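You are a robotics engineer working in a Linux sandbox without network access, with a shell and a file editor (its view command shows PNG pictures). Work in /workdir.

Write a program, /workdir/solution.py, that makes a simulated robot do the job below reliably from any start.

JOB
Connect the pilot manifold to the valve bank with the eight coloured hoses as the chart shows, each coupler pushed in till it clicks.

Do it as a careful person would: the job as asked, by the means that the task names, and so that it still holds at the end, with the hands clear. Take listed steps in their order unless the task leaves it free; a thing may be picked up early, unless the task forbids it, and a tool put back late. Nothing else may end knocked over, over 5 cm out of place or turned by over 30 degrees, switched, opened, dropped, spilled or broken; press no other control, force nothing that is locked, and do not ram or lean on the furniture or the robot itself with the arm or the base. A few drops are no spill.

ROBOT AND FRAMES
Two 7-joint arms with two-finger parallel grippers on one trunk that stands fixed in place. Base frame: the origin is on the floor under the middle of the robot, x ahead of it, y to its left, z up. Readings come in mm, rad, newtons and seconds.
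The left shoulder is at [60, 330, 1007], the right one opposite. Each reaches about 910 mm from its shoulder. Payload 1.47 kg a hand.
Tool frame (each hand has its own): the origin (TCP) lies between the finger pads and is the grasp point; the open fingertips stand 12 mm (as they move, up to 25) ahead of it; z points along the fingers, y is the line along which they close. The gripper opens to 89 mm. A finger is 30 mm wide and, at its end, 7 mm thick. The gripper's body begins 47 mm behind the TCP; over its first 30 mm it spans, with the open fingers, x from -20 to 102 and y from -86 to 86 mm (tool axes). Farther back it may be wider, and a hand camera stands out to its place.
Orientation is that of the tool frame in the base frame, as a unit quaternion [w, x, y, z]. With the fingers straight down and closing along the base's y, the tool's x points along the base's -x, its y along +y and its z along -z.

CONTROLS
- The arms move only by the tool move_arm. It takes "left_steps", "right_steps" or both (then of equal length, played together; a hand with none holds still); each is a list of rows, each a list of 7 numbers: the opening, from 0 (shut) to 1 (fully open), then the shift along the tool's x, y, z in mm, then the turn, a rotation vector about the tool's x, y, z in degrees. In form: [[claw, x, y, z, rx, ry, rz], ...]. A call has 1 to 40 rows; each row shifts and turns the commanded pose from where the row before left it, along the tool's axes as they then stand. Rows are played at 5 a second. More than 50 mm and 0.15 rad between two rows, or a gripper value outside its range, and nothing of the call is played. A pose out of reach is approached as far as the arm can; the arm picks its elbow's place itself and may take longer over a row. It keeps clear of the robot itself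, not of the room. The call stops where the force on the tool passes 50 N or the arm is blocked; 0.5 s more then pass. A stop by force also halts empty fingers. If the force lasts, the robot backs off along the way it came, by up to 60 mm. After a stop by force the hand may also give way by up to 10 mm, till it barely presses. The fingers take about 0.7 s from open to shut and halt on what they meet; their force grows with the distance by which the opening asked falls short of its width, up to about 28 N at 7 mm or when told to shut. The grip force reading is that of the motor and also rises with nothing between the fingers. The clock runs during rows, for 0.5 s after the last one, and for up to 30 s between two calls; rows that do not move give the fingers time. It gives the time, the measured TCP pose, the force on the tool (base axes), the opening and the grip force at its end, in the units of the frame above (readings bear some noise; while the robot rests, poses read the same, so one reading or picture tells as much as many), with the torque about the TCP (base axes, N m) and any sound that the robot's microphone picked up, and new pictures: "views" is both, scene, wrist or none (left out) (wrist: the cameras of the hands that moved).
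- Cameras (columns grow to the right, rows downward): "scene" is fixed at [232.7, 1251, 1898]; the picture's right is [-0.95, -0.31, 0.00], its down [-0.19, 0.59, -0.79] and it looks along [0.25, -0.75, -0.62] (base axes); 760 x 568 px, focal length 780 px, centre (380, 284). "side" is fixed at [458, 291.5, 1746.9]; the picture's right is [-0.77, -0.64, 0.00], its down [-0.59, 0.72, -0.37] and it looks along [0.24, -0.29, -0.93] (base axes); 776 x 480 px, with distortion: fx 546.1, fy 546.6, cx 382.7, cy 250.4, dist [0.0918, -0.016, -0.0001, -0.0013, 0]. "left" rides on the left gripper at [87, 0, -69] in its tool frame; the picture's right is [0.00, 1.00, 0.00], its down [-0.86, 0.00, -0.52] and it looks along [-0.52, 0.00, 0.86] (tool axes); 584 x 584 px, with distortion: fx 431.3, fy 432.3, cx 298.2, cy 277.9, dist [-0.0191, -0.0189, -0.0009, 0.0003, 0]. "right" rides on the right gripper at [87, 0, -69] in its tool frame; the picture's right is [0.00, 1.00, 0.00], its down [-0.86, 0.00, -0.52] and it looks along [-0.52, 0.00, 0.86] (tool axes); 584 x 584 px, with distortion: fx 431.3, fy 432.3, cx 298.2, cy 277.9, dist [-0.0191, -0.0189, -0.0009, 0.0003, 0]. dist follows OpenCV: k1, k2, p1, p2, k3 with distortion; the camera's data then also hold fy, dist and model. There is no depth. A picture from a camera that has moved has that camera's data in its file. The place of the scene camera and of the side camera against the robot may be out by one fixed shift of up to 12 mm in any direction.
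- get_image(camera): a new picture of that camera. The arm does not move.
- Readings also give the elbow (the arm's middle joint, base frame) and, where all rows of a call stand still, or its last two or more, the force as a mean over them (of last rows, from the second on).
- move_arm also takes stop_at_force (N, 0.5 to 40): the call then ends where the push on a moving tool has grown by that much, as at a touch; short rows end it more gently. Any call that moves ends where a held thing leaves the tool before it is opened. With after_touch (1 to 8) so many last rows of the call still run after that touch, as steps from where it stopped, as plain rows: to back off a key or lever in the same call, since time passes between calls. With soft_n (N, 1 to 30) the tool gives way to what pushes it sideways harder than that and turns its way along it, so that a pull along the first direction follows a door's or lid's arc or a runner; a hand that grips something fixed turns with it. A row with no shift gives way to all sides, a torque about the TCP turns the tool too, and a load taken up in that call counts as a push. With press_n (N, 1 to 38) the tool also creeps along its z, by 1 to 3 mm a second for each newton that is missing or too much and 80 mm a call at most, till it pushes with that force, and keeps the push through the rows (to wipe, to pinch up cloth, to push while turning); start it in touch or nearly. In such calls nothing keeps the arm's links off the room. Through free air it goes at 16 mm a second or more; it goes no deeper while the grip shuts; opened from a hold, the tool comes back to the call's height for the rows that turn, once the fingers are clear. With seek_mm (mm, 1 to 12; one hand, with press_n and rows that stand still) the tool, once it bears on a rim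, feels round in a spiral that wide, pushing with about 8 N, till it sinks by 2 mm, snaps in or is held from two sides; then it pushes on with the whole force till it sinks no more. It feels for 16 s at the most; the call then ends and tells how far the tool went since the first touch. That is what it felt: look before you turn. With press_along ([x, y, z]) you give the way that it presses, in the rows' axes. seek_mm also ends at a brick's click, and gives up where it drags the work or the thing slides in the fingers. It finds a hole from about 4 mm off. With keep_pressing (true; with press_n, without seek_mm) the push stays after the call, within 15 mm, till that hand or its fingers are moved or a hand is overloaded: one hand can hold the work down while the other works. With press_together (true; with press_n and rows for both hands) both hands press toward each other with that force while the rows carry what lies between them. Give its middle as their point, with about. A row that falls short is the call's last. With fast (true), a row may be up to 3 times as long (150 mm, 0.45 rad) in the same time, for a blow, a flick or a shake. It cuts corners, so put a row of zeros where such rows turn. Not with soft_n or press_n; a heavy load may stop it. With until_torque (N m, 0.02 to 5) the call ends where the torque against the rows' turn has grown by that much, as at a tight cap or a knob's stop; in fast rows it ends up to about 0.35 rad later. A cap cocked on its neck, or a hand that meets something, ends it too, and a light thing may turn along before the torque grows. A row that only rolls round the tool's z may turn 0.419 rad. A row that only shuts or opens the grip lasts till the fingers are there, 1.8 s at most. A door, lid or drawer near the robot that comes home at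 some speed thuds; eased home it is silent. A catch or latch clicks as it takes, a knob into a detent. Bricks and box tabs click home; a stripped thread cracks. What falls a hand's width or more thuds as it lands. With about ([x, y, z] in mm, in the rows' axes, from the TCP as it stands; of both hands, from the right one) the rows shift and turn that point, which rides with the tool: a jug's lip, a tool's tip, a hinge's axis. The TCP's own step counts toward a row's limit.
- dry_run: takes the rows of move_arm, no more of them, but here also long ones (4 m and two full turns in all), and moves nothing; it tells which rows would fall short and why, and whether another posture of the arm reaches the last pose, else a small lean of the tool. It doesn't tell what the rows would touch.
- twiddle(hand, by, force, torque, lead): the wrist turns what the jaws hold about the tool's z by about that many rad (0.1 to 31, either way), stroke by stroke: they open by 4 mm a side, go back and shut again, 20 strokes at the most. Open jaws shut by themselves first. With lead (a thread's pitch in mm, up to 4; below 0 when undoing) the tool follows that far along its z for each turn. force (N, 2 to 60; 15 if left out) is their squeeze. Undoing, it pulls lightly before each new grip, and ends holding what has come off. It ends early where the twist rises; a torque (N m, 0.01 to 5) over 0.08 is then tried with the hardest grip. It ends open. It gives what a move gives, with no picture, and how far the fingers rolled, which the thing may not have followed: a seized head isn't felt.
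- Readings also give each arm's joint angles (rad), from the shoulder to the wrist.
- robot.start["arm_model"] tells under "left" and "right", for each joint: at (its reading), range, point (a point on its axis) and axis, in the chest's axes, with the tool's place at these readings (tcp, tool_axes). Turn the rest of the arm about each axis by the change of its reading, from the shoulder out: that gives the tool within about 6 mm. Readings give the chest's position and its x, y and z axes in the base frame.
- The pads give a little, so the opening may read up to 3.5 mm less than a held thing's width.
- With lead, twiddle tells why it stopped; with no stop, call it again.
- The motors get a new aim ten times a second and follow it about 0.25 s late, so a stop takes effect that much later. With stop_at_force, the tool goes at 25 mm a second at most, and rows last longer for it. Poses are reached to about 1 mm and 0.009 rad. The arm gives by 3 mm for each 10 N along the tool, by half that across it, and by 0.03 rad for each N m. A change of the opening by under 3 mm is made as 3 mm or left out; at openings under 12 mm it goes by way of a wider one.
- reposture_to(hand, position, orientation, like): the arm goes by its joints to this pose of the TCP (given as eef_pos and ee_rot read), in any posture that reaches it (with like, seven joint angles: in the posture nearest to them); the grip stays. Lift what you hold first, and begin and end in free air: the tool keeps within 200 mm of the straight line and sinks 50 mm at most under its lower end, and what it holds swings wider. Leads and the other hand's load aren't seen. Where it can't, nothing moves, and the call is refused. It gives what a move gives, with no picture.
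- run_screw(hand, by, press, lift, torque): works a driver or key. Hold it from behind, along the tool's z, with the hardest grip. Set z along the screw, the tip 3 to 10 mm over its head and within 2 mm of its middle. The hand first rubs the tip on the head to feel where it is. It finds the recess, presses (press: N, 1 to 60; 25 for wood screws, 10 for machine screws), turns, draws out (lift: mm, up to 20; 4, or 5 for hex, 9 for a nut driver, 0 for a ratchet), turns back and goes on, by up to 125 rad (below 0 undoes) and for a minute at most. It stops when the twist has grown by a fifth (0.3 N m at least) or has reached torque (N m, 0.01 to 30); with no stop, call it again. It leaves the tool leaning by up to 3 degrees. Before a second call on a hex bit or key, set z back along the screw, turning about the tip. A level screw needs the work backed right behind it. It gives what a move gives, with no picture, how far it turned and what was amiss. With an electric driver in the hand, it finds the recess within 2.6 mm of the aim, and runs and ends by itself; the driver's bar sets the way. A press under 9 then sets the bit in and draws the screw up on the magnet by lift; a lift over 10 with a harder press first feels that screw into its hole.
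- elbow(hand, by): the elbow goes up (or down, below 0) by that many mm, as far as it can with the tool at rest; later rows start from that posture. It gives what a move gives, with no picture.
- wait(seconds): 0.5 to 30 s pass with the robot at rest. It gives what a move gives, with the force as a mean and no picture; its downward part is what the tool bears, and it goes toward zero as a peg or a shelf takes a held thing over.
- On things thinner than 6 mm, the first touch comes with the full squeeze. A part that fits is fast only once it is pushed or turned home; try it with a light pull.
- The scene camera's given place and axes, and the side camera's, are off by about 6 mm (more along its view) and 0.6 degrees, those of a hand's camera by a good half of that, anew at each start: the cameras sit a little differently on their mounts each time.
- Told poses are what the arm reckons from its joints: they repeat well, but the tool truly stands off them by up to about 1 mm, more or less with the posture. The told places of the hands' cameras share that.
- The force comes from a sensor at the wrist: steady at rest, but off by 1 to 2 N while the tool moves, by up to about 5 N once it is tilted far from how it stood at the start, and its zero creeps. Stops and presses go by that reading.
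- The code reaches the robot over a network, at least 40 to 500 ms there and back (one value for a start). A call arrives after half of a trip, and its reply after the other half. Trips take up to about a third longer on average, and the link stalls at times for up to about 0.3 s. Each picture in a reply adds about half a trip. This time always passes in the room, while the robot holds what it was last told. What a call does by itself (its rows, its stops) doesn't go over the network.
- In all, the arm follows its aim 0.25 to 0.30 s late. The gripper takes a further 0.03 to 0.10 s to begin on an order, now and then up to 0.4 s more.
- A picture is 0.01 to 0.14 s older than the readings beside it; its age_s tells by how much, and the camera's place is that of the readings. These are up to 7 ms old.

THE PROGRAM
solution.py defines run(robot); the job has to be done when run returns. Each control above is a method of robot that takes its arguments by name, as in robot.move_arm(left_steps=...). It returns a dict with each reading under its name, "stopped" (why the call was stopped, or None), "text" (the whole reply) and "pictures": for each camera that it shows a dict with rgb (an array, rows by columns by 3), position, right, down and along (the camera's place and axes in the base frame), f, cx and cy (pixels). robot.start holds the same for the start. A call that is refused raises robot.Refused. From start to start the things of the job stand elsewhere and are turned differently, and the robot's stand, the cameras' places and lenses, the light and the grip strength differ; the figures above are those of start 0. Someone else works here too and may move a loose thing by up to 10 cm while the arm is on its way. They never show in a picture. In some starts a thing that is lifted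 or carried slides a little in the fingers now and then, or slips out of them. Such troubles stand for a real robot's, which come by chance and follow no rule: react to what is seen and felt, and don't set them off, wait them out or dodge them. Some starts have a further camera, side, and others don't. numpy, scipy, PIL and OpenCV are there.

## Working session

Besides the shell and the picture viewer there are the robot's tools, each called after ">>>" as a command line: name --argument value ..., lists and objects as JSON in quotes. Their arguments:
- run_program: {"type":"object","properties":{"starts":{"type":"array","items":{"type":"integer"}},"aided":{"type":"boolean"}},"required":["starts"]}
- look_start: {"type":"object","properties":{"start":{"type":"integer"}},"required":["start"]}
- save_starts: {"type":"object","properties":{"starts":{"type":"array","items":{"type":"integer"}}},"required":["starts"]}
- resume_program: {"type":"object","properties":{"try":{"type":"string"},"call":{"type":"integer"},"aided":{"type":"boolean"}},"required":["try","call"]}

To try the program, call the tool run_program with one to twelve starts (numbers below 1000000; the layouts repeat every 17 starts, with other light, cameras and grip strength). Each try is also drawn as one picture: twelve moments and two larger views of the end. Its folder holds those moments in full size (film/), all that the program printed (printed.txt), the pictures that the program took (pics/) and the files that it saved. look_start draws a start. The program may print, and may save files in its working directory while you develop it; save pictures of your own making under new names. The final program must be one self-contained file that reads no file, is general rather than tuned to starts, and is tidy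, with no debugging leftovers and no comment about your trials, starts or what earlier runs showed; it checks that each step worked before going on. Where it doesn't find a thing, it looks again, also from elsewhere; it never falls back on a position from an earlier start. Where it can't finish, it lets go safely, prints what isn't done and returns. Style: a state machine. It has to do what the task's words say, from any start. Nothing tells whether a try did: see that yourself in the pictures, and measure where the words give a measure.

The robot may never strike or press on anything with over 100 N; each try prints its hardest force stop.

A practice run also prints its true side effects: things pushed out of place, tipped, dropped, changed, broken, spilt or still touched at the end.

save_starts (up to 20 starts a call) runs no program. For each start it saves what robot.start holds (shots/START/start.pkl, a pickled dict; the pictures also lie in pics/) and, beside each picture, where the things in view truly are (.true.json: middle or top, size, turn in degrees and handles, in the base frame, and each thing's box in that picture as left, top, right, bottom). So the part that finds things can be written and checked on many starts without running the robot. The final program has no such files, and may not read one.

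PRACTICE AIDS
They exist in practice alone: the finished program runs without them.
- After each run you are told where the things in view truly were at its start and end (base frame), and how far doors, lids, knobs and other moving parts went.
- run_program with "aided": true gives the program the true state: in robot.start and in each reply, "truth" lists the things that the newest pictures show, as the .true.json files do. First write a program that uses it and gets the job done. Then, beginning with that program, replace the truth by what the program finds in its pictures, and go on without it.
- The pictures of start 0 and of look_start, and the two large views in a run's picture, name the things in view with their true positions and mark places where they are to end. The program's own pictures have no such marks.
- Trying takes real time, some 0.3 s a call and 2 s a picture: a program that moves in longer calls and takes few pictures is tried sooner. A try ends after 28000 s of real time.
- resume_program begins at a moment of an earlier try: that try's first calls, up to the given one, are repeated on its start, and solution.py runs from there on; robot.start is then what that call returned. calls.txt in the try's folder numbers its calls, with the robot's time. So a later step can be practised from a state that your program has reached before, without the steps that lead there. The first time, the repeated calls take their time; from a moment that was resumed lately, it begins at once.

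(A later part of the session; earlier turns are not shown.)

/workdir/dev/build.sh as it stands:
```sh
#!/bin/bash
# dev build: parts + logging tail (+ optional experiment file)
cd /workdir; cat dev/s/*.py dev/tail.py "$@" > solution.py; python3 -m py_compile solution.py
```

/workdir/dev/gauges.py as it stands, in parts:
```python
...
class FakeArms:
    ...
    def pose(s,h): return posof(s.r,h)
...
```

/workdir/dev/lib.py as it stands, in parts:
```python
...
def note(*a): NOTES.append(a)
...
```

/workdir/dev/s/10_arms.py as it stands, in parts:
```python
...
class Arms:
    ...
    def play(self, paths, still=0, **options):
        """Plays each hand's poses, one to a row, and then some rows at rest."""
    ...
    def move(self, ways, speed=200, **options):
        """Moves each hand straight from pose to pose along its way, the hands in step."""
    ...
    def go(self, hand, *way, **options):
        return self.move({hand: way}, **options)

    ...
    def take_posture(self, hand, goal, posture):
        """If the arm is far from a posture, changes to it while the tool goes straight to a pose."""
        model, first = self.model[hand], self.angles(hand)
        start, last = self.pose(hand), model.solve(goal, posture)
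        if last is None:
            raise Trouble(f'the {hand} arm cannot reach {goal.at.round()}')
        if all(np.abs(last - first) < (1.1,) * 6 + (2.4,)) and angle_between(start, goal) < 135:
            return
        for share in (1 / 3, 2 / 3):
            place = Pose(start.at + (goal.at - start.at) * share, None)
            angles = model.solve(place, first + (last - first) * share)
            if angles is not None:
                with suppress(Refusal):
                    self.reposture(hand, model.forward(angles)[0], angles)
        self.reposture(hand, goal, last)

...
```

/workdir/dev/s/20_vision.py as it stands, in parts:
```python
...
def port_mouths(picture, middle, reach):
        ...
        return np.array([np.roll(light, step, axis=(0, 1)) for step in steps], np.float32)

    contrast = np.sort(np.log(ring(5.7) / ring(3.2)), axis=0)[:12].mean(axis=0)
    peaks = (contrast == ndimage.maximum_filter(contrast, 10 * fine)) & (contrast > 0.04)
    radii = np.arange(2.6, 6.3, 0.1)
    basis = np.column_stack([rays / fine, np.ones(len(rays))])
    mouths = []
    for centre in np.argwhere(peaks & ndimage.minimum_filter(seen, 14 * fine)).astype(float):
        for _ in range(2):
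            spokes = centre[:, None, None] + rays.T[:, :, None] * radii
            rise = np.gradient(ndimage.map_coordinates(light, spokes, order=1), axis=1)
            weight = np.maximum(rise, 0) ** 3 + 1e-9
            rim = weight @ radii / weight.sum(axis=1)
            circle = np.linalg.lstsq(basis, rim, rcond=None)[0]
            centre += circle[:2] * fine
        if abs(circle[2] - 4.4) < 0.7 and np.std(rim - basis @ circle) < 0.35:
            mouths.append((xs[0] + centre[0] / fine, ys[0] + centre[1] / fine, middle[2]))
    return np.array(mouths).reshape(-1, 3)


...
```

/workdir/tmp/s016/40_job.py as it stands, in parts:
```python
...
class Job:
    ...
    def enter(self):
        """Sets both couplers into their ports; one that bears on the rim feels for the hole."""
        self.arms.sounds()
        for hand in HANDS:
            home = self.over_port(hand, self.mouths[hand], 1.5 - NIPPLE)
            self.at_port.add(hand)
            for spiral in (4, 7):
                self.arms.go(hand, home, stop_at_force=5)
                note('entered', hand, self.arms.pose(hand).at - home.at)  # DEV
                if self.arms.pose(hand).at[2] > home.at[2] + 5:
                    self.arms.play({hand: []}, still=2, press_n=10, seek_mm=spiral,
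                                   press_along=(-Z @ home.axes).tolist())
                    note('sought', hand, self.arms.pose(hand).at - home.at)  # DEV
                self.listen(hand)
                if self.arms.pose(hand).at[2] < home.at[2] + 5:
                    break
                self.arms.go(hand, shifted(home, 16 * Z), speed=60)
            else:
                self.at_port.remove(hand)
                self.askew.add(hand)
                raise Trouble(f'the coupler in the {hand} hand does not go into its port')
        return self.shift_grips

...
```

```bash
cd /workdir; cat dev/s/30_plan.py; cat dev/tail.py
```

```text
# ---------------------------------------------------------------------------------- planning

# Balls (x, y, z, radius in the tool frame) that fill the hand above its fingers, and its camera.
HAND_BALLS = np.array([(0, 35, -40, 25), (0, -35, -40, 25), (0, 0, -75, 50), (-5, 0, -115, 52),
                       (0, 0, -170, 48), (55, 0, -85, 18), (87, 0, -75, 22)], float)


def grip_pose(coupler, ahead, depth):
    """Where the tool holds a coupler by its sleeve, with its axis that far past the TCP."""
    axes = holding(coupler.axis, ahead)
    return Pose(coupler.middle + coupler.axis * 6.5 - axes[:, 2] * depth, axes)


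def pad_corners(pose, gap, side):
    corners = box_corners((-16, side * gap / 2, -20), (16, side * (gap / 2 + 8), FINGERTIP + 1.5))
    return pose.at + corners @ pose.axes.T


class Planner:
    """Chooses how to take hold of a hose that lies on the table."""

    def __init__(self, models, block, table_map, with_hoses):
        self.models, self.block, self.map, self.with_hoses = models, block, table_map, with_hoses
        self.chart_distance = ndimage.distance_transform_edt(~table_map.chart)
        self.free_distance = ndimage.distance_transform_edt(~table_map.things)

    def crowding(self, target, grasp):
        """The area of other things that the fingers would land on or sweep up."""
        half = grasp.gap / 2 + 9
        finger = np.mgrid[-16:17, 0:1, FINGERTIP - 20:FINGERTIP + 1].reshape(3, -1).T
        low = grasp.pose.at + finger @ grasp.pose.axes.T
        low = low[low[:, 2] < self.block.table + 9]
        swept = low[:, None] + np.arange(-half, half, 0.7)[:, None] * grasp.pose.axes[:, 1]
        swept = swept.reshape(-1, 3)
        offset = swept - target.middle
        own = ((np.abs(offset @ np.cross(Z, target.axis)) < 12)
               & (np.abs(offset @ target.axis - 6) < 38))
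        cells = np.unique(np.ravel_multi_index(self.map.cells(swept[~own]), self.map.things.shape))
        return self.map.things.ravel()[cells].sum()

    def possible(self, hand, pose):
        """Whether the arm reaches a pose and keeps off the block, its hoses and the chart."""
        balls = pose.at + HAND_BALLS[:, :3] @ pose.axes.T
        clearance = np.minimum(self.block.distance(balls, self.with_hoses),
                               self.chart_distance[self.map.cells(balls)] - 5)
        tips = np.vstack([pad_corners(pose, 50, side) for side in (1, -1)])
        if any(clearance < HAND_BALLS[:, 3]) or self.chart_distance[self.map.cells(tips)].min() < 4:
            return False
        angles = self.models[hand].solve(pose, FROM_ABOVE)
        if angles is None or self.models[hand].solve(shifted(pose, 50 * Z), angles) is None:
            return False
        elbow, wrist = self.models[hand].forward(angles)[1][[3, 5]]
        arm = np.vstack([np.linspace(elbow, wrist, 5), np.linspace(wrist, balls[4], 3)])
        return self.block.distance(arm, self.with_hoses).min() > 50

    def square_grasps(self, coupler):
        hand = 'left' if coupler.middle[1] > 0 else 'right'
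        for gap in (36, 27):
            grasp = Grasp(hand, grip_pose(coupler, -Z, 19.5), gap, True)
            yield self.crowding(coupler, grasp) + (36 - gap) / 2, grasp

    def slanted_grasps(self, target):
        """Grasps that reach farther: the fingers slant and may stand askew to the hose."""
        hand = 'left' if target.middle[1] > 0 else 'right'
        for yaw in range(-100, 101, 10):
            skew = np.degrees(np.arccos(min(1, abs(heading(yaw) @ target.axis))))
            for raised in (12, 25, 35, 45, 55) if skew < 62 else ():
                axes = facing(yaw, raised)
                corner = (target.middle - LYING * Z
                          - heading(yaw) * np.interp(raised, (12, 45), (12, 0)))
                pose = Pose(corner - axes @ (-15, 0, FINGERTIP), axes)
                grasp = Grasp(hand, pose, np.interp(skew, (0, 60), (30, 66)), False)
                yield self.crowding(target, grasp) / 3 + skew + raised / 3, grasp

    def choose(self, options, limit, previous):
        def cost(option):
            if previous is None:
                return option[0] - abs(option[1].pose.at[1]) / 20
            return (option[0] + np.linalg.norm(option[1].pose.at - previous.pose.at) / 2
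                    + angle_between(option[1].pose, previous.pose))

        for badness, grasp in sorted(options, key=cost):
            if badness < limit and self.possible(grasp.hand, grasp.pose):
                note('grasp', grasp.hand, grasp.pose.at, grasp.pose.axes[:, 2], grasp.gap, grasp.square, badness)  # DEV
                return grasp
        return None

    def plan(self, colour, tolerance, previous=None):
        """A square grasp of a coupler if there is room for one, else a grasp to drag by."""
        couplers = self.map.couplers(colour)
        grasp = self.choose([option for coupler in couplers
                             for option in self.square_grasps(coupler)], tolerance, previous)
        grasp = grasp or self.choose([option for coupler in couplers for option
                                      in self.slanted_grasps(coupler)], 200, previous)
        return grasp or self.choose([option for stretch in self.map.stretches(colour) for option
                                     in self.slanted_grasps(stretch)], 200, previous)

    def freest_first(self, spots):
        return sorted(spots, key=lambda at: -min(self.free_distance[self.map.cells(at)], 70))

    def parking(self, grasp):
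        """A free place past the end of the block, to drag a hose's end to."""
        spots = [vec(x, SIDE[grasp.hand] * y, grasp.pose.at[2])
                 for y in (470, 510, 430) for x in (700, 660, 620)]
        return next((spot for spot in self.freest_first(spots)
                     if self.possible(grasp.hand, Pose(spot, grasp.pose.axes))), spots[2])




import time as _t, pickle as _p, json as _j
np.set_printoptions(precision=1, suppress=True, linewidth=200)
_T0 = _t.time(); _S = dict(n=0, colour=None)
def note(*a):
    if a[0] == 'STATE': _S['colour'] = a[2]
    if a[0] == 'calibrated': _p.dump((np.r_[a[1], a[2]], a[3], a[4]), open('cal.pkl', 'wb'))
    with open('log.txt', 'a') as f: print('  ', *[round(float(x), 2) if isinstance(x, (float, np.floating)) else (f'{x.middle} {np.round(x.axis * 57.3, 1)}' if isinstance(x, Coupler) else x) for x in a], file=f)
class spy:
    def __init__(s, robot): s.robot = robot; s.start = robot.start; s.Refused = robot.Refused
    def __getattr__(s, name):
        def call(**kw):
            r = getattr(s.robot, name)(**kw); _S['n'] += 1
            hands = [h for h in HANDS if h + '_steps' in kw or kw.get('hand') == h]
            stop = r.get('stopped'); stop = 'TOUCH' if stop and 'as much as was asked' in stop else stop
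            line = f"#{_S['n']} {name[:4]} t={r.get('time', '')}" + (f' STOP {stop}' if stop else '') + (f" HEARD {r['heard']}" if r.get('heard') else '')
            for h in hands: line += f" | {h[0]} {np.array(r[h + '_eef_pos'])} F{np.array(r[h + '_force'])} g{r[h + '_finger_gap']}"
            T = r.get('truth') or []; T = T if isinstance(T, list) else T.get('things', [])
            if r.get('pictures'):
                line += ' PIC ' + ' '.join(f"{t['centre']}y{t.get('yaw')}t{t.get('tilt')}" for t in T if t['name'] == f"{_S['colour']} coupler")
            with open('log.txt', 'a') as f: print(line, file=f)
            with open('replies.jsonl', 'a') as f: print(_j.dumps(dict(n=_S['n'], name=name, colour=_S['colour'], **{k: v for k, v in r.items() if k not in ('pictures', 'text')}), default=str), file=f)
            return r
        return call
def watch(job):
    for i in range(3): job.arms.call('get_image', camera=OTHER[job.holder])
```

```bash
cd /workdir; sed -n 1,300p dev/s/40_job.py
```

```text
# ----------------------------------------------------------------------------------- the job

LOOKOUTS = ((620, 300, 390), (560, 200, 380), (700, 380, 340))    # x, y to the side, height
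CATCH_YAW = 50
HANG_DROP = (22, -57, -472)    # from the holding TCP to the middle of the hanging coupler

# How often a step may be tried for one hose.
LIMITS = {'find': 9, 'lift': 9, 'clear': 3, 'steady': 2, 'enter': 1, 'trouble': 20}

# The state to go on with when a state meets with trouble.
AFTER_TROUBLE = {
    'survey': 'survey', 'find': 'find', 'back_off': 'find',
    'approach': 'back_off', 'take': 'back_off', 'drag': 'back_off', 'put_down': 'back_off',
    'lift': 'start_over', 'hang': 'start_over', 'catch': 'start_over', 'steady': 'start_over',
    'start_over': 'start_over',
    'bring': 'bring', 'hand_back': 'bring', 'turn_level': 'turn_level', 'turn_up': 'turn_level',
    'gauge': 'retreat', 'line_up': 'retreat', 'enter': 'retreat', 'shift_grips': 'retreat',
    'latch': 'retreat', 'retreat': 'retreat',
    'withdraw': 'withdraw', 'let_go': 'report', 'inspect': 'report',
}


def pitch_in_hand(held):
    """By how much a coupler, given in the tool frame, is tipped from where it should sit."""
    return np.degrees(np.arctan2(-held.axis[2], held.axis[0])) - LEAN


class Job:
    """The state machine: each state does one step, checks it and returns the next state."""

    def __init__(self, robot):
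        self.arms = Arms(robot)
        self.block = self.planner = self.grasp = self.holder = None
        self.mounts = {hand: np.zeros(6) for hand in HANDS}
        self.grey = {hand: 1 for hand in HANDS}
        self.waiting, self.plugged, self.tries = list(CHART), [], Counter()
        self.colour = None     # the hose in hand: the first waiting one, or one that is in its way
        self.held, self.mouths = {}, {}
        self.at_port, self.latched, self.askew = set(), set(), set()

    def run(self):
        state = self.survey
        while state:
            note('STATE', state.__name__, self.colour)  # DEV
            try:
                state = state()
            except Trouble as trouble:
                note('TROUBLE', trouble)  # DEV
                print(f'{self.colour}, {state.__name__}: {trouble}')
                following = AFTER_TROUBLE[state.__name__]
                if following != 'report' and not self.may_try('trouble'):
                    following = 'let_go'
                state = getattr(self, following)

    def may_try(self, step):
        self.tries[step] += 1
        return self.tries[step] <= LIMITS[step]

    def check_grips(self, *hands):
        for hand in hands:
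            if not self.arms.holds_sleeve(hand):
                raise Trouble(f'the coupler has slipped in the {hand} hand')

    # Pictures

    def look_from(self, ways):
        """Moves hands along their ways and returns their cameras' pictures."""
        pictures = self.arms.move(ways, still=1, views='wrist')['pictures']
        return {hand: Picture(pictures[hand], self.mounts[hand], self.grey[hand]) for hand in ways}

    def look_down(self, x, y, height):
        poses = {hand: Pose(self.spot(hand, x, y, height), facing(0, 31)) for hand in HANDS}
        for hand in HANDS:
            self.arms.opening[hand] = 1.0
            self.arms.take_posture(hand, poses[hand], FROM_ABOVE)
        return self.look_from({hand: [poses[hand]] for hand in HANDS})

    def planner_from(self, pictures):
        table_map = TableMap(list(pictures.values()), self.block, self.plugged)
        return Planner(self.arms.model, self.block, table_map, bool(self.plugged))

    # Places

    def spot(self, hand, x, y, height):
        """A point at a height over the table, with y counted toward the hand's own side."""
        return vec(x, SIDE[hand] * y, height + (self.block.table if self.block else BENCH_HEIGHT))

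    def beside_block(self, hand, pose):
        """A pose on the way to a grasp and back that is clear of the plugged hoses."""
        x, y, _ = pose.at
        return Pose(self.spot(hand, min(x, 660), max(SIDE[hand] * y, 380), 190), pose.axes)

    def hanging_pose(self, x=585, y=330, height=590):
        side = SIDE[self.holder]
        return Pose(self.spot(self.holder, x, y, height), holding(-side * Y - 0.4 * Z, X - 0.6 * Z))

    def hanging_coupler(self):
        """Where the free coupler should hang."""
        return Coupler(self.hanging_pose().at + HANG_DROP * vec(1, SIDE[self.holder], 1), Z)

    def waiting_pose(self, hand):
        return Pose(self.spot(hand, 540, 150, 180), facing(-SIDE[hand] * 35, 90 - LEAN))

    def catch_pose(self, coupler, back=0, aside=0):
        """The pose that grips a hanging coupler, or one back from it and aside from the block."""
        ahead, outward = (heading(SIDE[self.holder] * yaw) for yaw in (CATCH_YAW, CATCH_YAW + 90))
        return shifted(grip_pose(coupler, ahead, 17.5), aside * outward - back * ahead)

    def high_pose(self):
        """The holder's pose halfway between letting the hose hang and holding it level."""
        side = SIDE[self.holder]
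        return Pose(self.spot(self.holder, 570, 140, 430), holding(0.3 * Z - side * Y, X - 0.6 * Z))

    def gauge_pose(self, hand):
        return Pose(self.spot(hand, 540, 65, 160), facing(-SIDE[hand] * CATCH_YAW, 90 - LEAN))

    def port(self, hand):
        return self.block.place(PORTS[CHART[self.colour][HANDS.index(hand)]])

    def from_side(self, hand):
        """Whether a hand has to come to its port from the end of the block."""
        taken = [port for colour in self.plugged for port in CHART[colour]]
        return CHART[self.colour][HANDS.index(hand)] == 'DRIVE B' and 'DRIVE A' in taken

    def port_heading(self, hand):
        yaw = 78 if self.from_side(hand) else -20 if hand == 'left' else 15
        return heading(self.block.yaw + yaw)

    def over_port(self, hand, port, height, back=0):
        """The pose that has the held coupler upright, with its tip that high over a port."""
        ahead, held = self.port_heading(hand), self.held[hand]
        axes = holding(Z, ahead) @ turn(Y, -max(pitch_in_hand(held), -3))
        return Pose(port + height * Z - back * ahead - axes @ (held.middle - TIP * held.axis), axes)

    def way_in(self, hand):
        """From the front of the block to over a port, between the hoses that are plugged."""
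        near = self.over_port(hand, self.port(hand), 32, 90)
        front = Pose(vec(min(near.at[0], 580), *near.at[1:]), near.axes)
        return [front, near, self.over_port(hand, self.port(hand), 32)]

    def shoulder_pose(self, hand):
        """The pose that has the fingers round the ferrule, just over the sleeve's shoulder."""
        axes = holding(Z, self.port_heading(hand))
        return Pose(self.port(hand) + 36 * Z - axes @ (-15, 0, 13), axes)

    # States: taking a hose off the table

    def survey(self):
        """Finds the block and calibrates the hand cameras on its ports."""
        for lookout in ((650, 120, 330), (580, 120, 380), (720, 130, 300)):
            pictures = self.look_down(*lookout)
            self.block = find_block(pictures['left']) or find_block(pictures['right'])
            if self.block:
                break
        else:
            return self.report
        for hand, picture in pictures.items():
            image, seen = Picture(picture.data).from_above(
                np.arange(560, 900, 4), np.arange(-400, 400, 4), self.block.table)
            self.grey[hand] = np.median(image[seen], axis=0)
        views = [(hand, picture.data) for hand, picture in pictures.items()]
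        for x, y, z, yaw, raised in ((-20, 115, 130, 0, 25), (-22, 190, 90, -60, 10),
                                     (-90, 130, 110, -20, 75), (-42, 110, 60, -15, 75)):
            ways = {hand: [Pose(self.block.place((x, SIDE[hand] * y, z)),
                                facing(self.block.yaw + SIDE[hand] * yaw, raised))]
                    for hand in HANDS}
            for hand in HANDS if raised > 60 else ():
                self.arms.take_posture(hand, ways[hand][0], LEVEL)
            views += [(hand, picture.data) for hand, picture in self.look_from(ways).items()]
        self.block, self.mounts = calibrate(views, self.block)
        note('calibrated', self.block.middle, self.block.yaw, self.mounts, self.grey)  # DEV
        self.arms.move({hand: [Pose(self.spot(hand, 560, 280, 210), facing(0, 75))]
                        for hand in HANDS})
        return self.next_hose

    def next_hose(self):
        if not self.waiting:
            return self.inspect
        self.colour = self.waiting[0]
        self.tries.clear()
        return self.find

    def give_up(self):
        """Leaves the hose that can't be taken where it lies."""
        self.tries['find'] = 0
        if self.colour != self.waiting[0]:
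            self.colour = self.waiting[0]
            return self.find
        self.waiting.pop(0)
        return self.next_hose

    def tolerance(self):
        """How crowded a square grasp may be; the more tries have failed, the more."""
        return 25 + 40 * max(0, self.tries['find'] - 2)

    def find(self):
        """Looks down on the table, from another place if need be, for a way to take the hose."""
        if not self.may_try('find') or self.tries['lift'] >= LIMITS['lift']:
            return self.give_up
        for lookout in LOOKOUTS:
            self.planner = self.planner_from(self.look_down(*lookout))
            self.grasp = self.planner.plan(self.colour, self.tolerance())
            if self.grasp:
                self.holder = self.grasp.hand
                return self.approach
        self.tries['find'] += 2
        return self.find

    def approach(self):
        """Hovers over the grasp and looks again from there, in case the hose has moved."""
        hand, way = self.holder, [self.beside_block(self.holder, self.grasp.pose)]
        for _ in range(3):
            previous = self.grasp
            self.arms.opening[hand] = previous.gap / FULL_GAP
            pictures = self.look_from({hand: way + [shifted(previous.pose, 50 * Z)]})
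            self.grasp = self.planner_from(pictures).plan(self.colour, self.tolerance() + 25,
                                                          previous)
            if not (self.grasp and self.grasp.hand == hand
                    and alike(self.grasp.pose, previous.pose, 300, 90)):
                break
            if alike(self.grasp.pose, previous.pose, 20, 25):
                return self.take
            way = [self.beside_block(hand, grasp.pose) for grasp in (previous, self.grasp)]
        return self.back_off

    def back_off(self):
        """Opens the hand that is down at the table and takes it away."""
        hand = self.holder
        self.arms.grip(hand, 40)
        pose = self.arms.pose(hand)
        if pose.at[2] < self.block.table + 150:
            self.arms.go(hand, shifted(pose, 45 * Z), self.beside_block(hand, pose))
        return self.find

    def take(self):
        """Feels for the table with the fingertips and shuts them."""
        hand, pose, gap, square = self.grasp
        self.arms.opening[hand] = gap / FULL_GAP
        self.arms.go(hand, shifted(pose, 30 * Z), shifted(pose, 6 * Z), speed=100)
        self.arms.go(hand, shifted(pose, -8 * Z), stop_at_force=4)
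        if gap > 40:    # the fingers reach farther as they shut
            self.arms.go(hand, shifted(self.arms.pose(hand), -pose.axes[2, 2] * (gap - 40) / 6 * Z))
        self.arms.grip(hand, 0)
        note('took', self.arms.pose(hand).at - pose.at, self.arms.gap(hand))  # DEV
        if square and self.arms.holds_sleeve(hand):
            return self.lift
        return self.drag if self.arms.holds_something(hand) else self.back_off

    def drag(self):
        """Pulls the end of the hose to a free place and lets go of it there."""
        pose = self.arms.pose(self.holder)
        parking = Pose(vec(*self.planner.parking(self.grasp)[:2], pose.at[2] + 3), pose.axes)
        self.arms.go(self.holder, shifted(pose, 30 * Z), shifted(parking, 30 * Z), parking,
                     speed=130)
        return self.back_off

    def lift(self):
        """Draws the hose out from among the others till only its far end is on the table."""
        hand, side, pose = self.holder, SIDE[self.holder], self.arms.pose(self.holder)
        self.tries['lift'] += 1
        self.tries['find'] = self.tries['steady'] = 0
        self.askew.clear()
        clear, out = pose.at + 25 * Z, self.spot(hand, 660, 510, 120)
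        half_turned = (np.degrees(np.arctan2(pose.axes[1, 0], pose.axes[0, 0])) - 90 * side) / 2
        self.arms.go(hand, Pose(clear, pose.axes),
                     Pose((clear + out) / 2, holding(heading(half_turned), -Z)),
                     Pose(out, holding(-side * Y, -Z)),
                     Pose(self.spot(hand, 640, 490, 340), holding(-side * Y, 0.6 * X - Z)),
                     self.hanging_pose(620, 470, 476), speed=150)
        self.check_grips(hand)
        if self.colour == self.waiting[0]:
            return self.hang
        self.colour = self.waiting[0]
        return self.put_down

    def stand_back(self, hand):
        """Opens a hand that is in front of the block and takes it away from the hose."""
        self.arms.grip(hand, FULL_GAP)
        pose = self.arms.pose(hand)
        if pose.at[2] < self.block.table + 170:
            self.arms.go(hand, shifted(pose, -70 * pose.axes[:, 2]), self.waiting_pose(hand))

    def start_over(self):
        """Takes the free hand away, so that the holder can lay the hose down."""
        self.stand_back(OTHER[self.holder])
        return self.put_down if self.arms.holds_something(self.holder) else self.back_off

    def put_down(self):
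        """Lays the hose out in a bow past the end of the block, its far end first."""
        hand, side = self.holder, SIDE[self.holder]
        end = self.planner.freest_first([self.spot(hand, x, y, 34)
                                         for x, y in ((580, 500), (590, 420), (640, 560))])[0]
        self.arms.go(hand, self.hanging_pose(620, 470, 540), self.hanging_pose(790, 420, 520),
                     self.hanging_pose(790, 420, 470),
                     Pose(self.spot(hand, 770, 520, 300), holding(-side * Y, 0.6 * X - Z)),
                     Pose(self.spot(hand, 680, 540, 140), holding(X - side * Y, -Z)),
                     Pose(end, holding(X, -Z)), speed=130)
        return self.back_off

    # States: getting a coupler into each hand
```

```bash
cd /workdir; sed -n 300,580p dev/s/40_job.py
```

```text
    # States: getting a coupler into each hand

    def hang(self):
        """Lifts the far end off the table so slowly that it hangs still, before the other hand."""
        hand, catcher = self.holder, OTHER[self.holder]
        self.arms.opening[catcher] = 1.0
        self.arms.take_posture(catcher, self.waiting_pose(catcher), LEVEL)
        self.arms.go(catcher, self.waiting_pose(catcher),
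                     self.catch_pose(self.hanging_coupler(), 90))
        self.arms.go(hand, self.hanging_pose(620, 470, 488), speed=20)
        self.arms.go(hand, self.hanging_pose(620, 470, 511), speed=3)
        self.arms.glide(hand, self.hanging_pose(), 4.4)
        self.check_grips(hand)
        return self.catch

    def catch(self):
        """Finds the hanging coupler in two views and grips it with the free hand."""
        hand, expected = OTHER[self.holder], self.hanging_coupler()
        pictures = [self.look_from({hand: [pose]})[hand] for pose in (
            shifted(self.catch_pose(expected, 70, 22), -15 * Z),
            shifted(self.catch_pose(expected, 30, -22), 5 * Z))]
        coupler, quality = fit_coupler(
            [Evidence(picture, self.colour, HANGING) for picture in pictures],
            lambda v: Coupler(expected.middle + v[:3], unit(vec(v[3], v[4], 57.3))),
            [(x, y, 0, 0, 0) for x in range(-54, 55, 6) for y in range(-54, 55, 6)], (3,) * 5)
        note('hanging', coupler, quality)  # DEV
        if quality < 0.3 - 0.1 * self.tries['steady']:
            return self.steady if self.may_try('steady') else self.start_over
        if np.linalg.norm((coupler.middle - expected.middle)[:2]) > 15:
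            for colour in self.waiting[1:]:
                note('neck', colour, round_neck(pictures, coupler, colour))  # DEV
                if round_neck(pictures, coupler, colour) > 15 and self.may_try('clear'):
                    self.colour = colour
                    raise Trouble('this hose is wound round the one in hand')
        self.arms.go(hand, self.catch_pose(coupler, 25), self.catch_pose(coupler), speed=80)
        self.arms.grip(hand, 0)
        if self.arms.holds_sleeve(hand):
            return self.bring
        self.arms.grip(hand, FULL_GAP)
        return self.steady if self.may_try('steady') else self.start_over

    def steady(self):
        """Stops the free coupler's swinging by leaning a finger on it."""
        hand, coupler = OTHER[self.holder], self.hanging_coupler()
        self.arms.go(hand, self.catch_pose(coupler, 30), self.catch_pose(coupler, -28), speed=80)
        self.arms.go(hand, self.catch_pose(coupler, -28, 62), speed=30, still=12)
        self.arms.go(hand, self.catch_pose(coupler, -28, 16), speed=6)
        self.arms.go(hand, self.catch_pose(coupler, -28), self.catch_pose(coupler, 50), speed=80)
        self.check_grips(self.holder)
        return self.catch

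    def bring(self):
        """Brings both couplers in front of the block, the holder's one high over the other."""
        catcher = OTHER[self.holder]
        self.arms.move({self.holder: [self.high_pose()], catcher: [self.gauge_pose(catcher)]},
                       speed=150)
        return self.turn_level

    def turn_level(self):
        """Brings the holder's coupler down and upright too, so that the hose arches over both."""
        self.arms.take_posture(self.holder, self.waiting_pose(self.holder), LEVEL)
        return self.gauge

    def measure_grip(self, hand, pictures):
        """How a coupler sits in a hand, in the tool frame, and whether it can be plugged so."""
        pose, evidences = self.arms.pose(hand), []
        for camera, picture in pictures.items():
            view = IN_OWN_HAND if camera == hand else IN_OTHER_HAND
            evidences.append(Evidence(picture, self.colour, view))
            for side in (1, -1):
                if side * (picture.position - pose.at) @ pose.axes[:, 1] > -20:
                    evidences[-1].hide(pad_corners(pose, self.arms.gap(hand), side))
        coupler, quality = fit_coupler(
            evidences,
            lambda v: Coupler(pose.at + pose.axes @ (v[0], 0, v[1]),
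                              pose.axes @ turn(Y, LEAN + v[2]) @ X),
            [(x, z, 0) for x in range(-18, 7, 4) for z in range(5, 30, 3)], (2, 2, 4))
        held = Coupler((coupler.middle - pose.at) @ pose.axes, coupler.axis @ pose.axes)
        note('held', hand, held.middle, pitch_in_hand(held), quality, 'world', coupler.middle)  # DEV
        return held, (quality > -0.15 and -8 < pitch_in_hand(held) < 12
                      and -18 < held.middle[0] < -1 and 6 < held.middle[2] < 30)

    def gauge(self):
        """Measures how each coupler sits in its hand, with the cameras of both hands."""
        pictures = self.look_from({hand: [self.gauge_pose(hand)] for hand in HANDS})
        for hand in HANDS:
            fit = self.arms.holds_sleeve(hand)
            if fit:
                self.held[hand], fit = self.measure_grip(hand, pictures)
            if not fit:
                self.askew.add(hand)
        if not self.askew:
            return self.line_up
        self.holder = max(HANDS, key=lambda hand: (
            self.arms.holds_something(hand), hand not in self.askew, self.arms.gap(hand)))
        return self.turn_up if self.arms.holds_something(self.holder) else self.find

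    def turn_up(self):
        """Raises the hand with the better grip, to let the hose hang from it once more."""
        catcher = OTHER[self.holder]
        if not self.arms.holds_sleeve(catcher):
            self.stand_back(catcher)
        self.arms.go(self.holder, self.waiting_pose(self.holder))
        self.arms.take_posture(self.holder, self.high_pose(), FROM_ABOVE)
        return self.hand_back

    def hand_back(self):
        """Lets the other coupler hang, to grip it afresh; if both grips are poor, starts over."""
        catcher = OTHER[self.holder]
        if self.arms.holds_sleeve(catcher):
            slack = shifted(self.catch_pose(self.hanging_coupler()), 30 * Z)
            self.arms.move({self.holder: [self.hanging_pose()], catcher: [slack]}, speed=150)
            self.arms.grip(catcher, FULL_GAP)
            following = self.steady
        else:
            self.arms.go(self.holder, self.hanging_pose(600, 300, 540),
                         self.hanging_pose(620, 470, 476), speed=100)
            following = self.hang
        self.tries['steady'] = self.tries['enter'] = 0
        self.askew.discard(catcher)
        return following if not self.askew and self.may_try('lift') else self.start_over

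    # States: plugging the couplers in

    def line_up(self):
        """Takes both couplers over their ports and corrects the aim by what the cameras see."""
        for hand in filter(self.from_side, HANDS):
            self.arms.take_posture(hand, self.way_in(hand)[0], SIDEWAYS)
        pictures = self.look_from({hand: self.way_in(hand) for hand in HANDS})
        for hand in HANDS:
            port = self.port(hand)
            self.mouths[hand] = next((mouth for mouth in port_mouths(pictures[hand], port, (20, 20))
                                      if np.linalg.norm(mouth - port) < 5), port)
            note('port', hand, self.mouths[hand] - port)  # DEV
        self.arms.move({hand: [self.over_port(hand, self.mouths[hand], 4)] for hand in HANDS},
                       speed=60,
                       views='wrist',  # DEV
                       )
        self.check_grips(*HANDS)
        return self.enter

    def listen(self, hand):
        """Notes whether the coupler that a hand has just pushed has clicked."""
        if 'snap' in self.arms.sounds():
            self.latched.add(hand)

    def enter(self):
        """Sets both couplers into their ports; one that bears on the rim feels for the hole."""
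        self.arms.sounds()
        for hand in HANDS:
            home = self.over_port(hand, self.mouths[hand], 1.5 - NIPPLE)
            self.arms.go(hand, home, speed=10, stop_at_force=10)
            note('entered', hand, self.arms.pose(hand).at - home.at)  # DEV
            if self.arms.pose(hand).at[2] > home.at[2] + 5:
                self.arms.play({hand: []}, still=2, press_n=10, seek_mm=5,
                               press_along=(-Z @ home.axes).tolist())
                note('sought', hand, self.arms.pose(hand).at - home.at)  # DEV
            self.listen(hand)
            self.at_port.add(hand)
            if not (abs(self.arms.pose(hand).at[2] - home.at[2]) < 5 or hand in self.latched):
                if not self.may_try('enter'):
                    self.askew.add(hand)
                raise Trouble(f'the coupler in the {hand} hand does not go into its port')
            self.check_grips(*HANDS)
        return self.shift_grips

    def take_ferrule(self, hand):
        self.arms.grip(hand, 26)
        self.arms.go_exactly(hand, self.shoulder_pose(hand), speed=100)
        self.arms.grip(hand, 0)
        if not 3 < self.arms.gap(hand) < 11:
            raise Trouble(f'the coupler does not stand in its port before the {hand} hand')

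    def shift_grips(self):
        """Moves each grip up to the ferrule, where the fingers can bear on the sleeve."""
        for hand in HANDS:
            if hand not in self.latched:
                self.take_ferrule(hand)
        return self.latch

    def latch(self):
        """Pushes each coupler down till it clicks."""
        for hand in HANDS:
            for again in (False, True):
                if hand in self.latched:
                    break
                if again:
                    self.take_ferrule(hand)
                self.arms.go(hand, shifted(self.shoulder_pose(hand), -50 * Z), stop_at_force=40)
                self.listen(hand)
            if hand not in self.latched:
                raise Trouble(f'the coupler in the {hand} hand has not clicked')
        self.plugged.append(self.waiting.pop(0))
        self.at_port, self.latched = set(), set()
        return self.withdraw

    def withdraw(self):
        """Opens both hands and draws them back the way they came."""
        self.arms.opening = {hand: 26 / FULL_GAP for hand in HANDS}
        self.arms.play({hand: [] for hand in HANDS}, still=2)
        self.arms.move({hand: [shifted(self.shoulder_pose(hand), 2 * Z)] for hand in HANDS})
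        ways = {}
        for hand in HANDS:
            pose = self.arms.pose(hand)
            ways[hand] = [shifted(pose, -100 * pose.axes[:, 2]),
                          Pose(self.spot(hand, 560, 340, 210), pose.axes)]
        self.arms.move(ways, speed=150,
                       views='scene',  # DEV
                       )
        return self.next_hose

    def pull_out(self, hand):
        """Takes the coupler at a hand's port by its sleeve and draws it out, if it is there."""
        self.at_port.remove(hand)
        if not self.arms.holds_sleeve(hand):
            self.arms.grip(hand, 30)
            standing = Coupler(self.port(hand) + (TIP - NIPPLE + 1) * Z, Z)
            self.arms.go(hand, self.shoulder_pose(hand), speed=100)
            self.arms.go(hand, grip_pose(standing, self.port_heading(hand), 16), stop_at_force=8)
            self.arms.grip(hand, 0)
        self.arms.go(hand, shifted(self.arms.pose(hand), 45 * Z), stop_at_force=40)

    def retreat(self):
        """Takes both couplers back from the ports, to gauge the grips again."""
        for hand in sorted(self.at_port):
            self.pull_out(hand)
        self.latched.clear()
        for hand in HANDS:
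            at = self.arms.pose(hand).at
            if at[0] > 585:
                way = self.way_in(hand)
                nearest = np.argmin([np.linalg.norm(pose.at - at) for pose in way])
                self.arms.go(hand, *way[nearest::-1], speed=100)
        for hand in HANDS:
            self.arms.take_posture(hand, self.waiting_pose(hand), LEVEL)
        return self.gauge

    # States: the end

    def let_go(self):
        """Lowers whatever the hands still hold, opens them and lifts them clear."""
        for hand in HANDS:
            with suppress(Trouble):
                pose = self.arms.pose(hand)
                if self.arms.holds_something(hand) and pose.at[2] > self.block.table + 130:
                    self.arms.go(hand, Pose(vec(*pose.at[:2], self.block.table + 130), pose.axes),
                                 stop_at_force=5)
            with suppress(Trouble):
                self.arms.grip(hand, 34)
                pose = self.arms.pose(hand)
                self.arms.go(hand, shifted(pose, -100 * pose.axes[:, 2]), stop_at_force=15)
        return self.inspect if self.block else self.report

    def inspect(self):
        """Takes the hands away from the block and looks for ports that are still open."""
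        for picture in self.look_down(*LOOKOUTS[0]).values():
            for mouth in port_mouths(picture, self.block.middle, (60, 220)):
                self.plugged = [colour for colour in self.plugged if all(
                    np.linalg.norm(self.block.place(PORTS[port]) - mouth) > 2.5
                    for port in CHART[colour])]
        return self.report

    def report(self):
        for colour, (first, second) in CHART.items():
            if colour not in self.plugged:
                print(f'Not done: the {colour} hose from port {first} to {second}.')
        if len(self.plugged) == len(CHART):
            print('All eight hoses are connected.')
        return None


def run(robot):
    robot = spy(robot)  # DEV
    Job(robot).run()
```

```bash
cd /workdir; cat /tmp/sk.py; python3 /tmp/sk.py 2>&1 | tail -40; grep -n -B3 -A3 'sought' runs/019_start17*/log.txt | cut -c1-220 | head -90
```

```text
import sys; sys.path.insert(0,'/workdir/dev')
from lib import *
for run in sorted(glob.glob('/workdir/runs/019_start*')):
    R=replies(run); L=open(run+'/log.txt').read().split('\n'); n=0; ent={}
    for l in L:
        if l.startswith('#'): n=int(l[1:].split()[0])
        elif l.startswith('   entered'): ent[l.split()[1]]=(n,l[l.index('['):])
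        elif l.startswith('   sought'):
            h=l.split()[1]; r=R[n]; p=R[n-1]
            print(run[-11:].strip('/'),n,r['colour'],h[0],'ent',ent[h][1],'dt %.1f'%(r['time']-p['time']),'went',r.get(f'the {h} tool went since the first touch'),'end',l[l.index('['):],'F',r[h+'_force'],'gap',p[h+'_finger_gap'],r[h+'_finger_gap'],(r['stopped'] or '')[:60], r.get('heard') or '')
9_start1702 445 white l ent [-0.1 -0.4  9.7] dt 3.1 went [-0.6, 0.1, -9.4] end [-1.  -0.2 -0. ] F [0.2, 0.1, 1.0] gap 16.0 16.0 stopped in row 2 (left hand): it sank and bears again, or is 
9_start1702 447 white r ent [-1.4  0.1  9.3] dt 14.9 went [0.4, 0.6, -1.3] end [-1.4  0.2 -0.2] F [-0.3, -0.1, -0.8] gap 14.3 14.3 stopped in row 2 (right hand): it sank and bears again, or i 
9_start1704 396 white l ent [-0.2  0.9 10.1] dt 10.7 went [0.5, 0.3, -0.8] end [ 0.3  1.1 -0.2] F [-0.8, 0.7, 0.7] gap 14.4 14.4 stopped in row 2 (left hand): it sank and bears again, or is 
9_start1706 112 yellow r ent [-0.9 -0.7 12.4] dt 3.2 went [-0.4, -0.4, -9.1] end [-1.4 -1.1  3.1] F [-0.2, -1.1, 2.3] gap 14.4 14.4 stopped in row 2 (right hand): it sank and bears again, or i 
9_start1706 443 white r ent [-0.2 -0.5 11.4] dt 3.2 went [-0.9, -0.2, -9.9] end [-1.4 -0.9  0.9] F [-0.4, -0.5, 1.2] gap 16.5 16.5 stopped in row 2 (right hand): it sank and bears again, or i 
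9_start1707 146 green r ent [-0.8  0.7  9.7] dt 18.0 went [-3.2, 2.4, -0.6] end [-3.5  3.2  0.2] F [0.4, 5.4, 9.2] gap 16.7 14.8  
9_start1707 190 purple l ent [ 0.6 -0.4  9.5] dt 18.0 went [-2.7, 1.8, -1.9] end [-2.5  1.6 -2.2] F [7.0, -10.2, 6.0] gap 16.7 14.8  
9_start1709 394 white l ent [ 0.6  0.2 12.1] dt 5.8 went [-4.5, 0.7, -13.2] end [-3.7  0.8 -0.7] F [-0.2, -0.1, 1.3] gap 16.8 14.4 stopped in row 2 (left hand): it sank and bears again, or is 
9_start1710 395 white l ent [-0.7  0.3  8.3] dt 14.9 went [0.8, 0.0, -1.2] end [-0.  -0.1 -1.5] F [-0.8, 0.5, -0.4] gap 14.4 14.4 stopped in row 2 (left hand): it sank and bears again, or is 
runs/019_start1702/log.txt-739-#444 move t=1160.3 STOP TOUCH | l [665.2 130.  824.6] F[-0.7  0.2  0.1] g16.0
runs/019_start1702/log.txt-740-   entered left [-0.1 -0.4  9.7]
runs/019_start1702/log.txt-741-#445 move t=1163.4 STOP stopped in row 2 (left hand): it sank and bears again, or is held from two sides; the commanded pose is now the measured one | l [664.3 130.2 814.9] F[0.2 0.1 1. ] g
runs/019_start1702/log.txt:742:   sought left [-1.  -0.2 -0. ]
runs/019_start1702/log.txt-743-#446 move t=1165.6 STOP TOUCH | r [ 658.1 -130.1  824.6] F[-2.2  0.1 -1.5] g14.3
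runs/019_start1702/log.txt-744-   entered right [-1.4  0.1  9.3]
runs/019_start1702/log.txt-745-#447 move t=1180.5 STOP stopped in row 2 (right hand): it sank and bears again, or is held from two sides; the commanded pose is now the measured one | r [ 658.1 -130.   815.1] F[-0.3 -0.1 
runs/019_start1702/log.txt:746:   sought right [-1.4  0.2 -0.2]
runs/019_start1702/log.txt-747-   STATE shift_grips white
runs/019_start1702/log.txt-748-#448 move t=1181.9 | l [664.3 130.3 814.8] F[ 0.   0.  -0.2] g25.5
runs/019_start1702/log.txt-749-#449 move t=1183.3 | l [671.7 127.5 842.9] F[ 0.1  0.2 -0.4] g25.5
--
runs/019_start1704/log.txt-669-#395 move t=885.6 STOP TOUCH | l [660.9 132.2 825.2] F[-0.7 -0.1  0. ] g14.4
runs/019_start1704/log.txt-670-   entered left [-0.2  0.9 10.1]
runs/019_start1704/log.txt-671-#396 move t=896.3 STOP stopped in row 2 (left hand): it sank and bears again, or is held from two sides; the commanded pose is now the measured one | l [661.4 132.4 814.9] F[-0.8  0.7  0.7]
runs/019_start1704/log.txt:672:   sought left [ 0.3  1.1 -0.2]
runs/019_start1704/log.txt-673-#397 move t=898.6 | r [ 656.6 -130.3  815.8] F[ 0.1 -0.3  0. ] g16.3
runs/019_start1704/log.txt-674-   entered right [-0.4 -0.3  0.5]
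runs/019_start1704/log.txt-675-   STATE shift_grips white
--
runs/019_start1706/log.txt-188-#111 move t=283.4 STOP TOUCH | r [ 710.3 -131.2  826.7] F[ 0.1 -1.2 -0.5] g14.4
runs/019_start1706/log.txt-189-   entered right [-0.9 -0.7 12.4]
runs/019_start1706/log.txt-190-#112 move t=286.6 STOP stopped in row 2 (right hand): it sank and bears again, or is held from two sides; the commanded pose is now the measured one | r [ 709.8 -131.6  817.4] F[-0.2 -1.1  
runs/019_start1706/log.txt:191:   sought right [-1.4 -1.1  3.1]
runs/019_start1706/log.txt-192-   STATE shift_grips yellow
runs/019_start1706/log.txt-193-#113 move t=288.0 | l [704.3  86.  816.6] F[0.6 0.5 0. ] g26.4
runs/019_start1706/log.txt-194-#114 move t=289.3 | l [716.9  81.3 842.9] F[-0.2  0.7 -0.1] g26.4
--
runs/019_start1706/log.txt-733-#442 move t=1133.1 STOP TOUCH | r [ 658.5 -131.6  823.5] F[-0.1 -0.4 -0.5] g16.5
runs/019_start1706/log.txt-734-   entered right [-0.2 -0.5 11.4]
runs/019_start1706/log.txt-735-#443 move t=1136.3 STOP stopped in row 2 (right hand): it sank and bears again, or is held from two sides; the commanded pose is now the measured one | r [ 657.3 -132.   813. ] F[-0.4 -0.5 
runs/019_start1706/log.txt:736:   sought right [-1.4 -0.9  0.9]
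runs/019_start1706/log.txt-737-   STATE shift_grips white
runs/019_start1706/log.txt-738-#444 move t=1137.7 | l [666.2 130.3 815.7] F[0.8 0.5 0.2] g26.4
runs/019_start1706/log.txt-739-#445 move t=1139.1 | l [673.5 127.6 842.3] F[0.7 0.9 0.3] g26.4
--
runs/019_start1707/log.txt-238-#145 move t=329.1 STOP TOUCH | r [ 657.  -177.3  824.7] F[-1.4  5.1  2.5] g16.7
runs/019_start1707/log.txt-239-   entered right [-0.8  0.7  9.7]
runs/019_start1707/log.txt-240-#146 move t=347.1 | r [ 654.3 -174.8  815.2] F[0.4 5.4 9.2] g14.8
runs/019_start1707/log.txt:241:   sought right [-3.5  3.2  0.2]
runs/019_start1707/log.txt-242-   STATE shift_grips green
runs/019_start1707/log.txt-243-#147 move t=348.2 | l [708.2  37.3 817. ] F[-0.5 -0.7 -0.3] g26.0
runs/019_start1707/log.txt-244-#148 move t=349.4 | l [715.7  34.  842.5] F[-0.5 -0.7  0. ] g26.0
--
runs/019_start1707/log.txt-310-#189 move t=444.2 STOP TOUCH | l [660.   84.8 825.8] F[-1.3 -0.1  0.5] g16.7
runs/019_start1707/log.txt-311-   entered left [ 0.6 -0.4  9.5]
runs/019_start1707/log.txt-312-#190 move t=462.2 | l [656.9  86.8 814.1] F[  7.  -10.2   6. ] g14.8
runs/019_start1707/log.txt:313:   sought left [-2.5  1.6 -2.2]
runs/019_start1707/log.txt-314-#191 move t=464.5 | r [709.7 -84.5 815.7] F[-1.5  6.4  5.6] g14.4
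runs/019_start1707/log.txt-315-   entered right [-0.7  0.8  1.4]
runs/019_start1707/log.txt-316-   STATE shift_grips purple
--
runs/019_start1709/log.txt-662-#393 move t=1003.7 STOP TOUCH | l [662.  132.7 828.5] F[0.  0.2 0.1] g16.8
runs/019_start1709/log.txt-663-   entered left [ 0.6  0.2 12.1]
runs/019_start1709/log.txt-664-#394 move t=1009.5 STOP stopped in row 2 (left hand): it sank and bears again, or is held from two sides; the commanded pose is now the measured one | l [657.7 133.3 815.7] F[-0.2 -0.1  1.3
runs/019_start1709/log.txt:665:   sought left [-3.7  0.8 -0.7]
runs/019_start1709/log.txt-666-#395 move t=1012.0 | r [ 657.8 -130.4  815.3] F[ 1.  -1.2  2.5] g14.7
runs/019_start1709/log.txt-667-   entered right [-0.2 -0.6  0.3]
runs/019_start1709/log.txt-668-   STATE shift_grips white
--
runs/019_start1710/log.txt-663-#394 move t=866.1 STOP TOUCH | l [659.9 132.5 824. ] F[-2.3  1.2 -0.4] g14.4
runs/019_start1710/log.txt-664-   entered left [-0.7  0.3  8.3]
runs/019_start1710/log.txt-665-#395 move t=881.0 STOP stopped in row 2 (left hand): it sank and bears again, or is held from two sides; the commanded pose is now the measured one | l [660.6 132.1 814.2] F[-0.8  0.5 -0.4]
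runs/019_start1710/log.txt:666:   sought left [-0.  -0.1 -1.5]
runs/019_start1710/log.txt-667-#396 move t=883.2 | r [ 656.5 -130.4  816.1] F[-2.   1.5  0.4] g16.4
runs/019_start1710/log.txt-668-   entered right [-0.5  0.   0.6]
runs/019_start1710/log.txt-669-   STATE shift_grips white
```

```bash
cd /workdir; grep -n -A22 '^#338 ' runs/019_start1706/log.txt | cut -c1-200; echo; grep -h 'HEARD' runs/019_start17*/log.txt | sed 's/.*HEARD//' | cut -d'|' -f1 | sort | uniq -c
```

```text
562:#338 move t=879.7 | r [ 724.4 -187.8  816.4] F[-1.9 -0.6  3.4] g15.6
563-   entered right [-0.1  0.7  2.3]
564-   STATE shift_grips teal
565-#339 move t=881.2 | l [659.9  40.1 814.2] F[0.1 0.4 0.5] g26.4
566-#340 move t=882.7 | l [673.6  35.5 842.8] F[0.6 0.5 0.9] g26.4
567-#341 move t=884.3 | l [673.7  35.6 842.8] F[0.7 0.8 0.9] g8.1
568-#342 move t=886.1 | r [ 724.4 -187.9  816.4] F[ 0.  -0.3  0.1] g26.4
569-#343 move t=887.4 | r [ 728.1 -181.   841.3] F[-0.1 -0.3 -0.3] g26.4
570-#344 move t=889.8 | r [ 727.6 -180.5  840.9] F[-2.8 -0.1 -0.2] g8.1
571-   STATE latch teal
572-#345 move t=892.6 STOP TOUCH HEARD snap | l [675.4  34.5 835. ] F[-2.6  2.5  2.8] g8.1
573-#346 move t=895.0 STOP TOUCH | r [ 727.6 -179.   837.9] F[-6.5 -0.8  3.1] g8.4
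574-#347 move t=896.9 | r [ 727.5 -179.   838.2] F[-0.3 -0.2  0.3] g26.1
575-#348 move t=898.1 | r [ 729.4 -180.6  840.7] F[-0.1 -0.3  0.2] g26.1
576-#349 move t=899.4 | r [ 726.8 -179.4  842.9] F[-0.3 -0.4 -0.1] g26.1
577-#350 move t=900.9 | r [ 726.8 -179.4  843.1] F[-0.3 -0.4  0. ] g8.1
578-#351 move t=903.6 STOP TOUCH HEARD snap | r [ 726.8 -177.3  836.1] F[-2.5  0.   1.4] g8.1
579-   STATE withdraw teal
580-#352 move t=905.7 | l [674.9  34.9 835. ] F[0.4 0.5 1. ] g25.5 | r [ 727.9 -179.2  834.9] F[ 0.1 -0.3  0.2] g25.5
581-#353 move t=906.8 | l [674.9  35.8 843.4] F[-0.1  0.6  0.8] g25.5 | r [ 727.  -181.   844.9] F[-0.2 -0.4 -0.2] g25.5
582-#354 move t=910.6 | l [557.6 339.1 950.8] F[0.1 1.1 0.7] g25.5 | r [ 559.9 -340.4  950. ] F[-0.1 -0.2 -0.1] g25.5 PIC 
583-   STATE next_hose teal
584-   STATE find orange

    124  snap 
      1  thud 
```

```bash
cd /workdir; python3 - <<'E'
p='dev/s/40_job.py'; s=open(p).read()
old="""            self.arms.go(hand, home, speed=10, stop_at_force=10)
            note('entered', hand, self.arms.pose(hand).at - home.at)  # DEV
            if self.arms.pose(hand).at[2] > home.at[2] + 5:
                self.arms.play("""
new="""            for _ in range(2):
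                self.arms.go(hand, home, speed=10, stop_at_force=10)
                note('entered', hand, self.arms.pose(hand).at - home.at)  # DEV
                if self.arms.pose(hand).at[2] < home.at[2] + 5:
                    break
            else:
                self.arms.play("""
assert old in s; s=s.replace(old,new)
old="for again in (False, True):"
assert old in s; s=s.replace(old,"for again in (False, True, True):")
old="""                       speed=60,
                       views='wrist',  # DEV
                       )
"""
assert old in s; s=s.replace(old,"                       speed=60)\n")
old="""        self.arms.move(ways, speed=150,
                       views='scene',  # DEV
                       )
"""
assert old in s; s=s.replace(old,"        self.arms.move(ways, speed=150)\n")
open(p,'w').write(s)
E
cat > dev/final.sh <<'E'
#!/bin/bash
# tidy build: the parts without their DEV lines
cd /workdir; cat dev/s/*.py | grep -v '# DEV$' > ${1:-solution.py}; python3 -m py_compile ${1:-solution.py}
grep -n 'note(\|DEV\|spy' ${1:-solution.py}; awk 'length>100{print FILENAME": "FNR": "length}' ${1:-solution.py}
E
chmod +x dev/final.sh; dev/final.sh /tmp/final.py; wc /tmp/final.py; python3 -m pyflakes /tmp/final.py 2>&1 | head; dev/build.sh
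```

```text
/tmp/final.py: 301: 101
 1283  6864 62006 /tmp/final.py
python3.13: No module named pyflakes
```

```bash
cd /workdir; sed -i 's|"""If the arm is far from a posture, changes to it while the tool goes straight to a pose."""|"""If the arm is far from a posture, changes to it while the tool goes to a pose."""|' dev/s/10_arms.py; dev/final.sh /tmp/final.py; dev/build.sh; wc -l solution.py
```

```text
1325 solution.py
```

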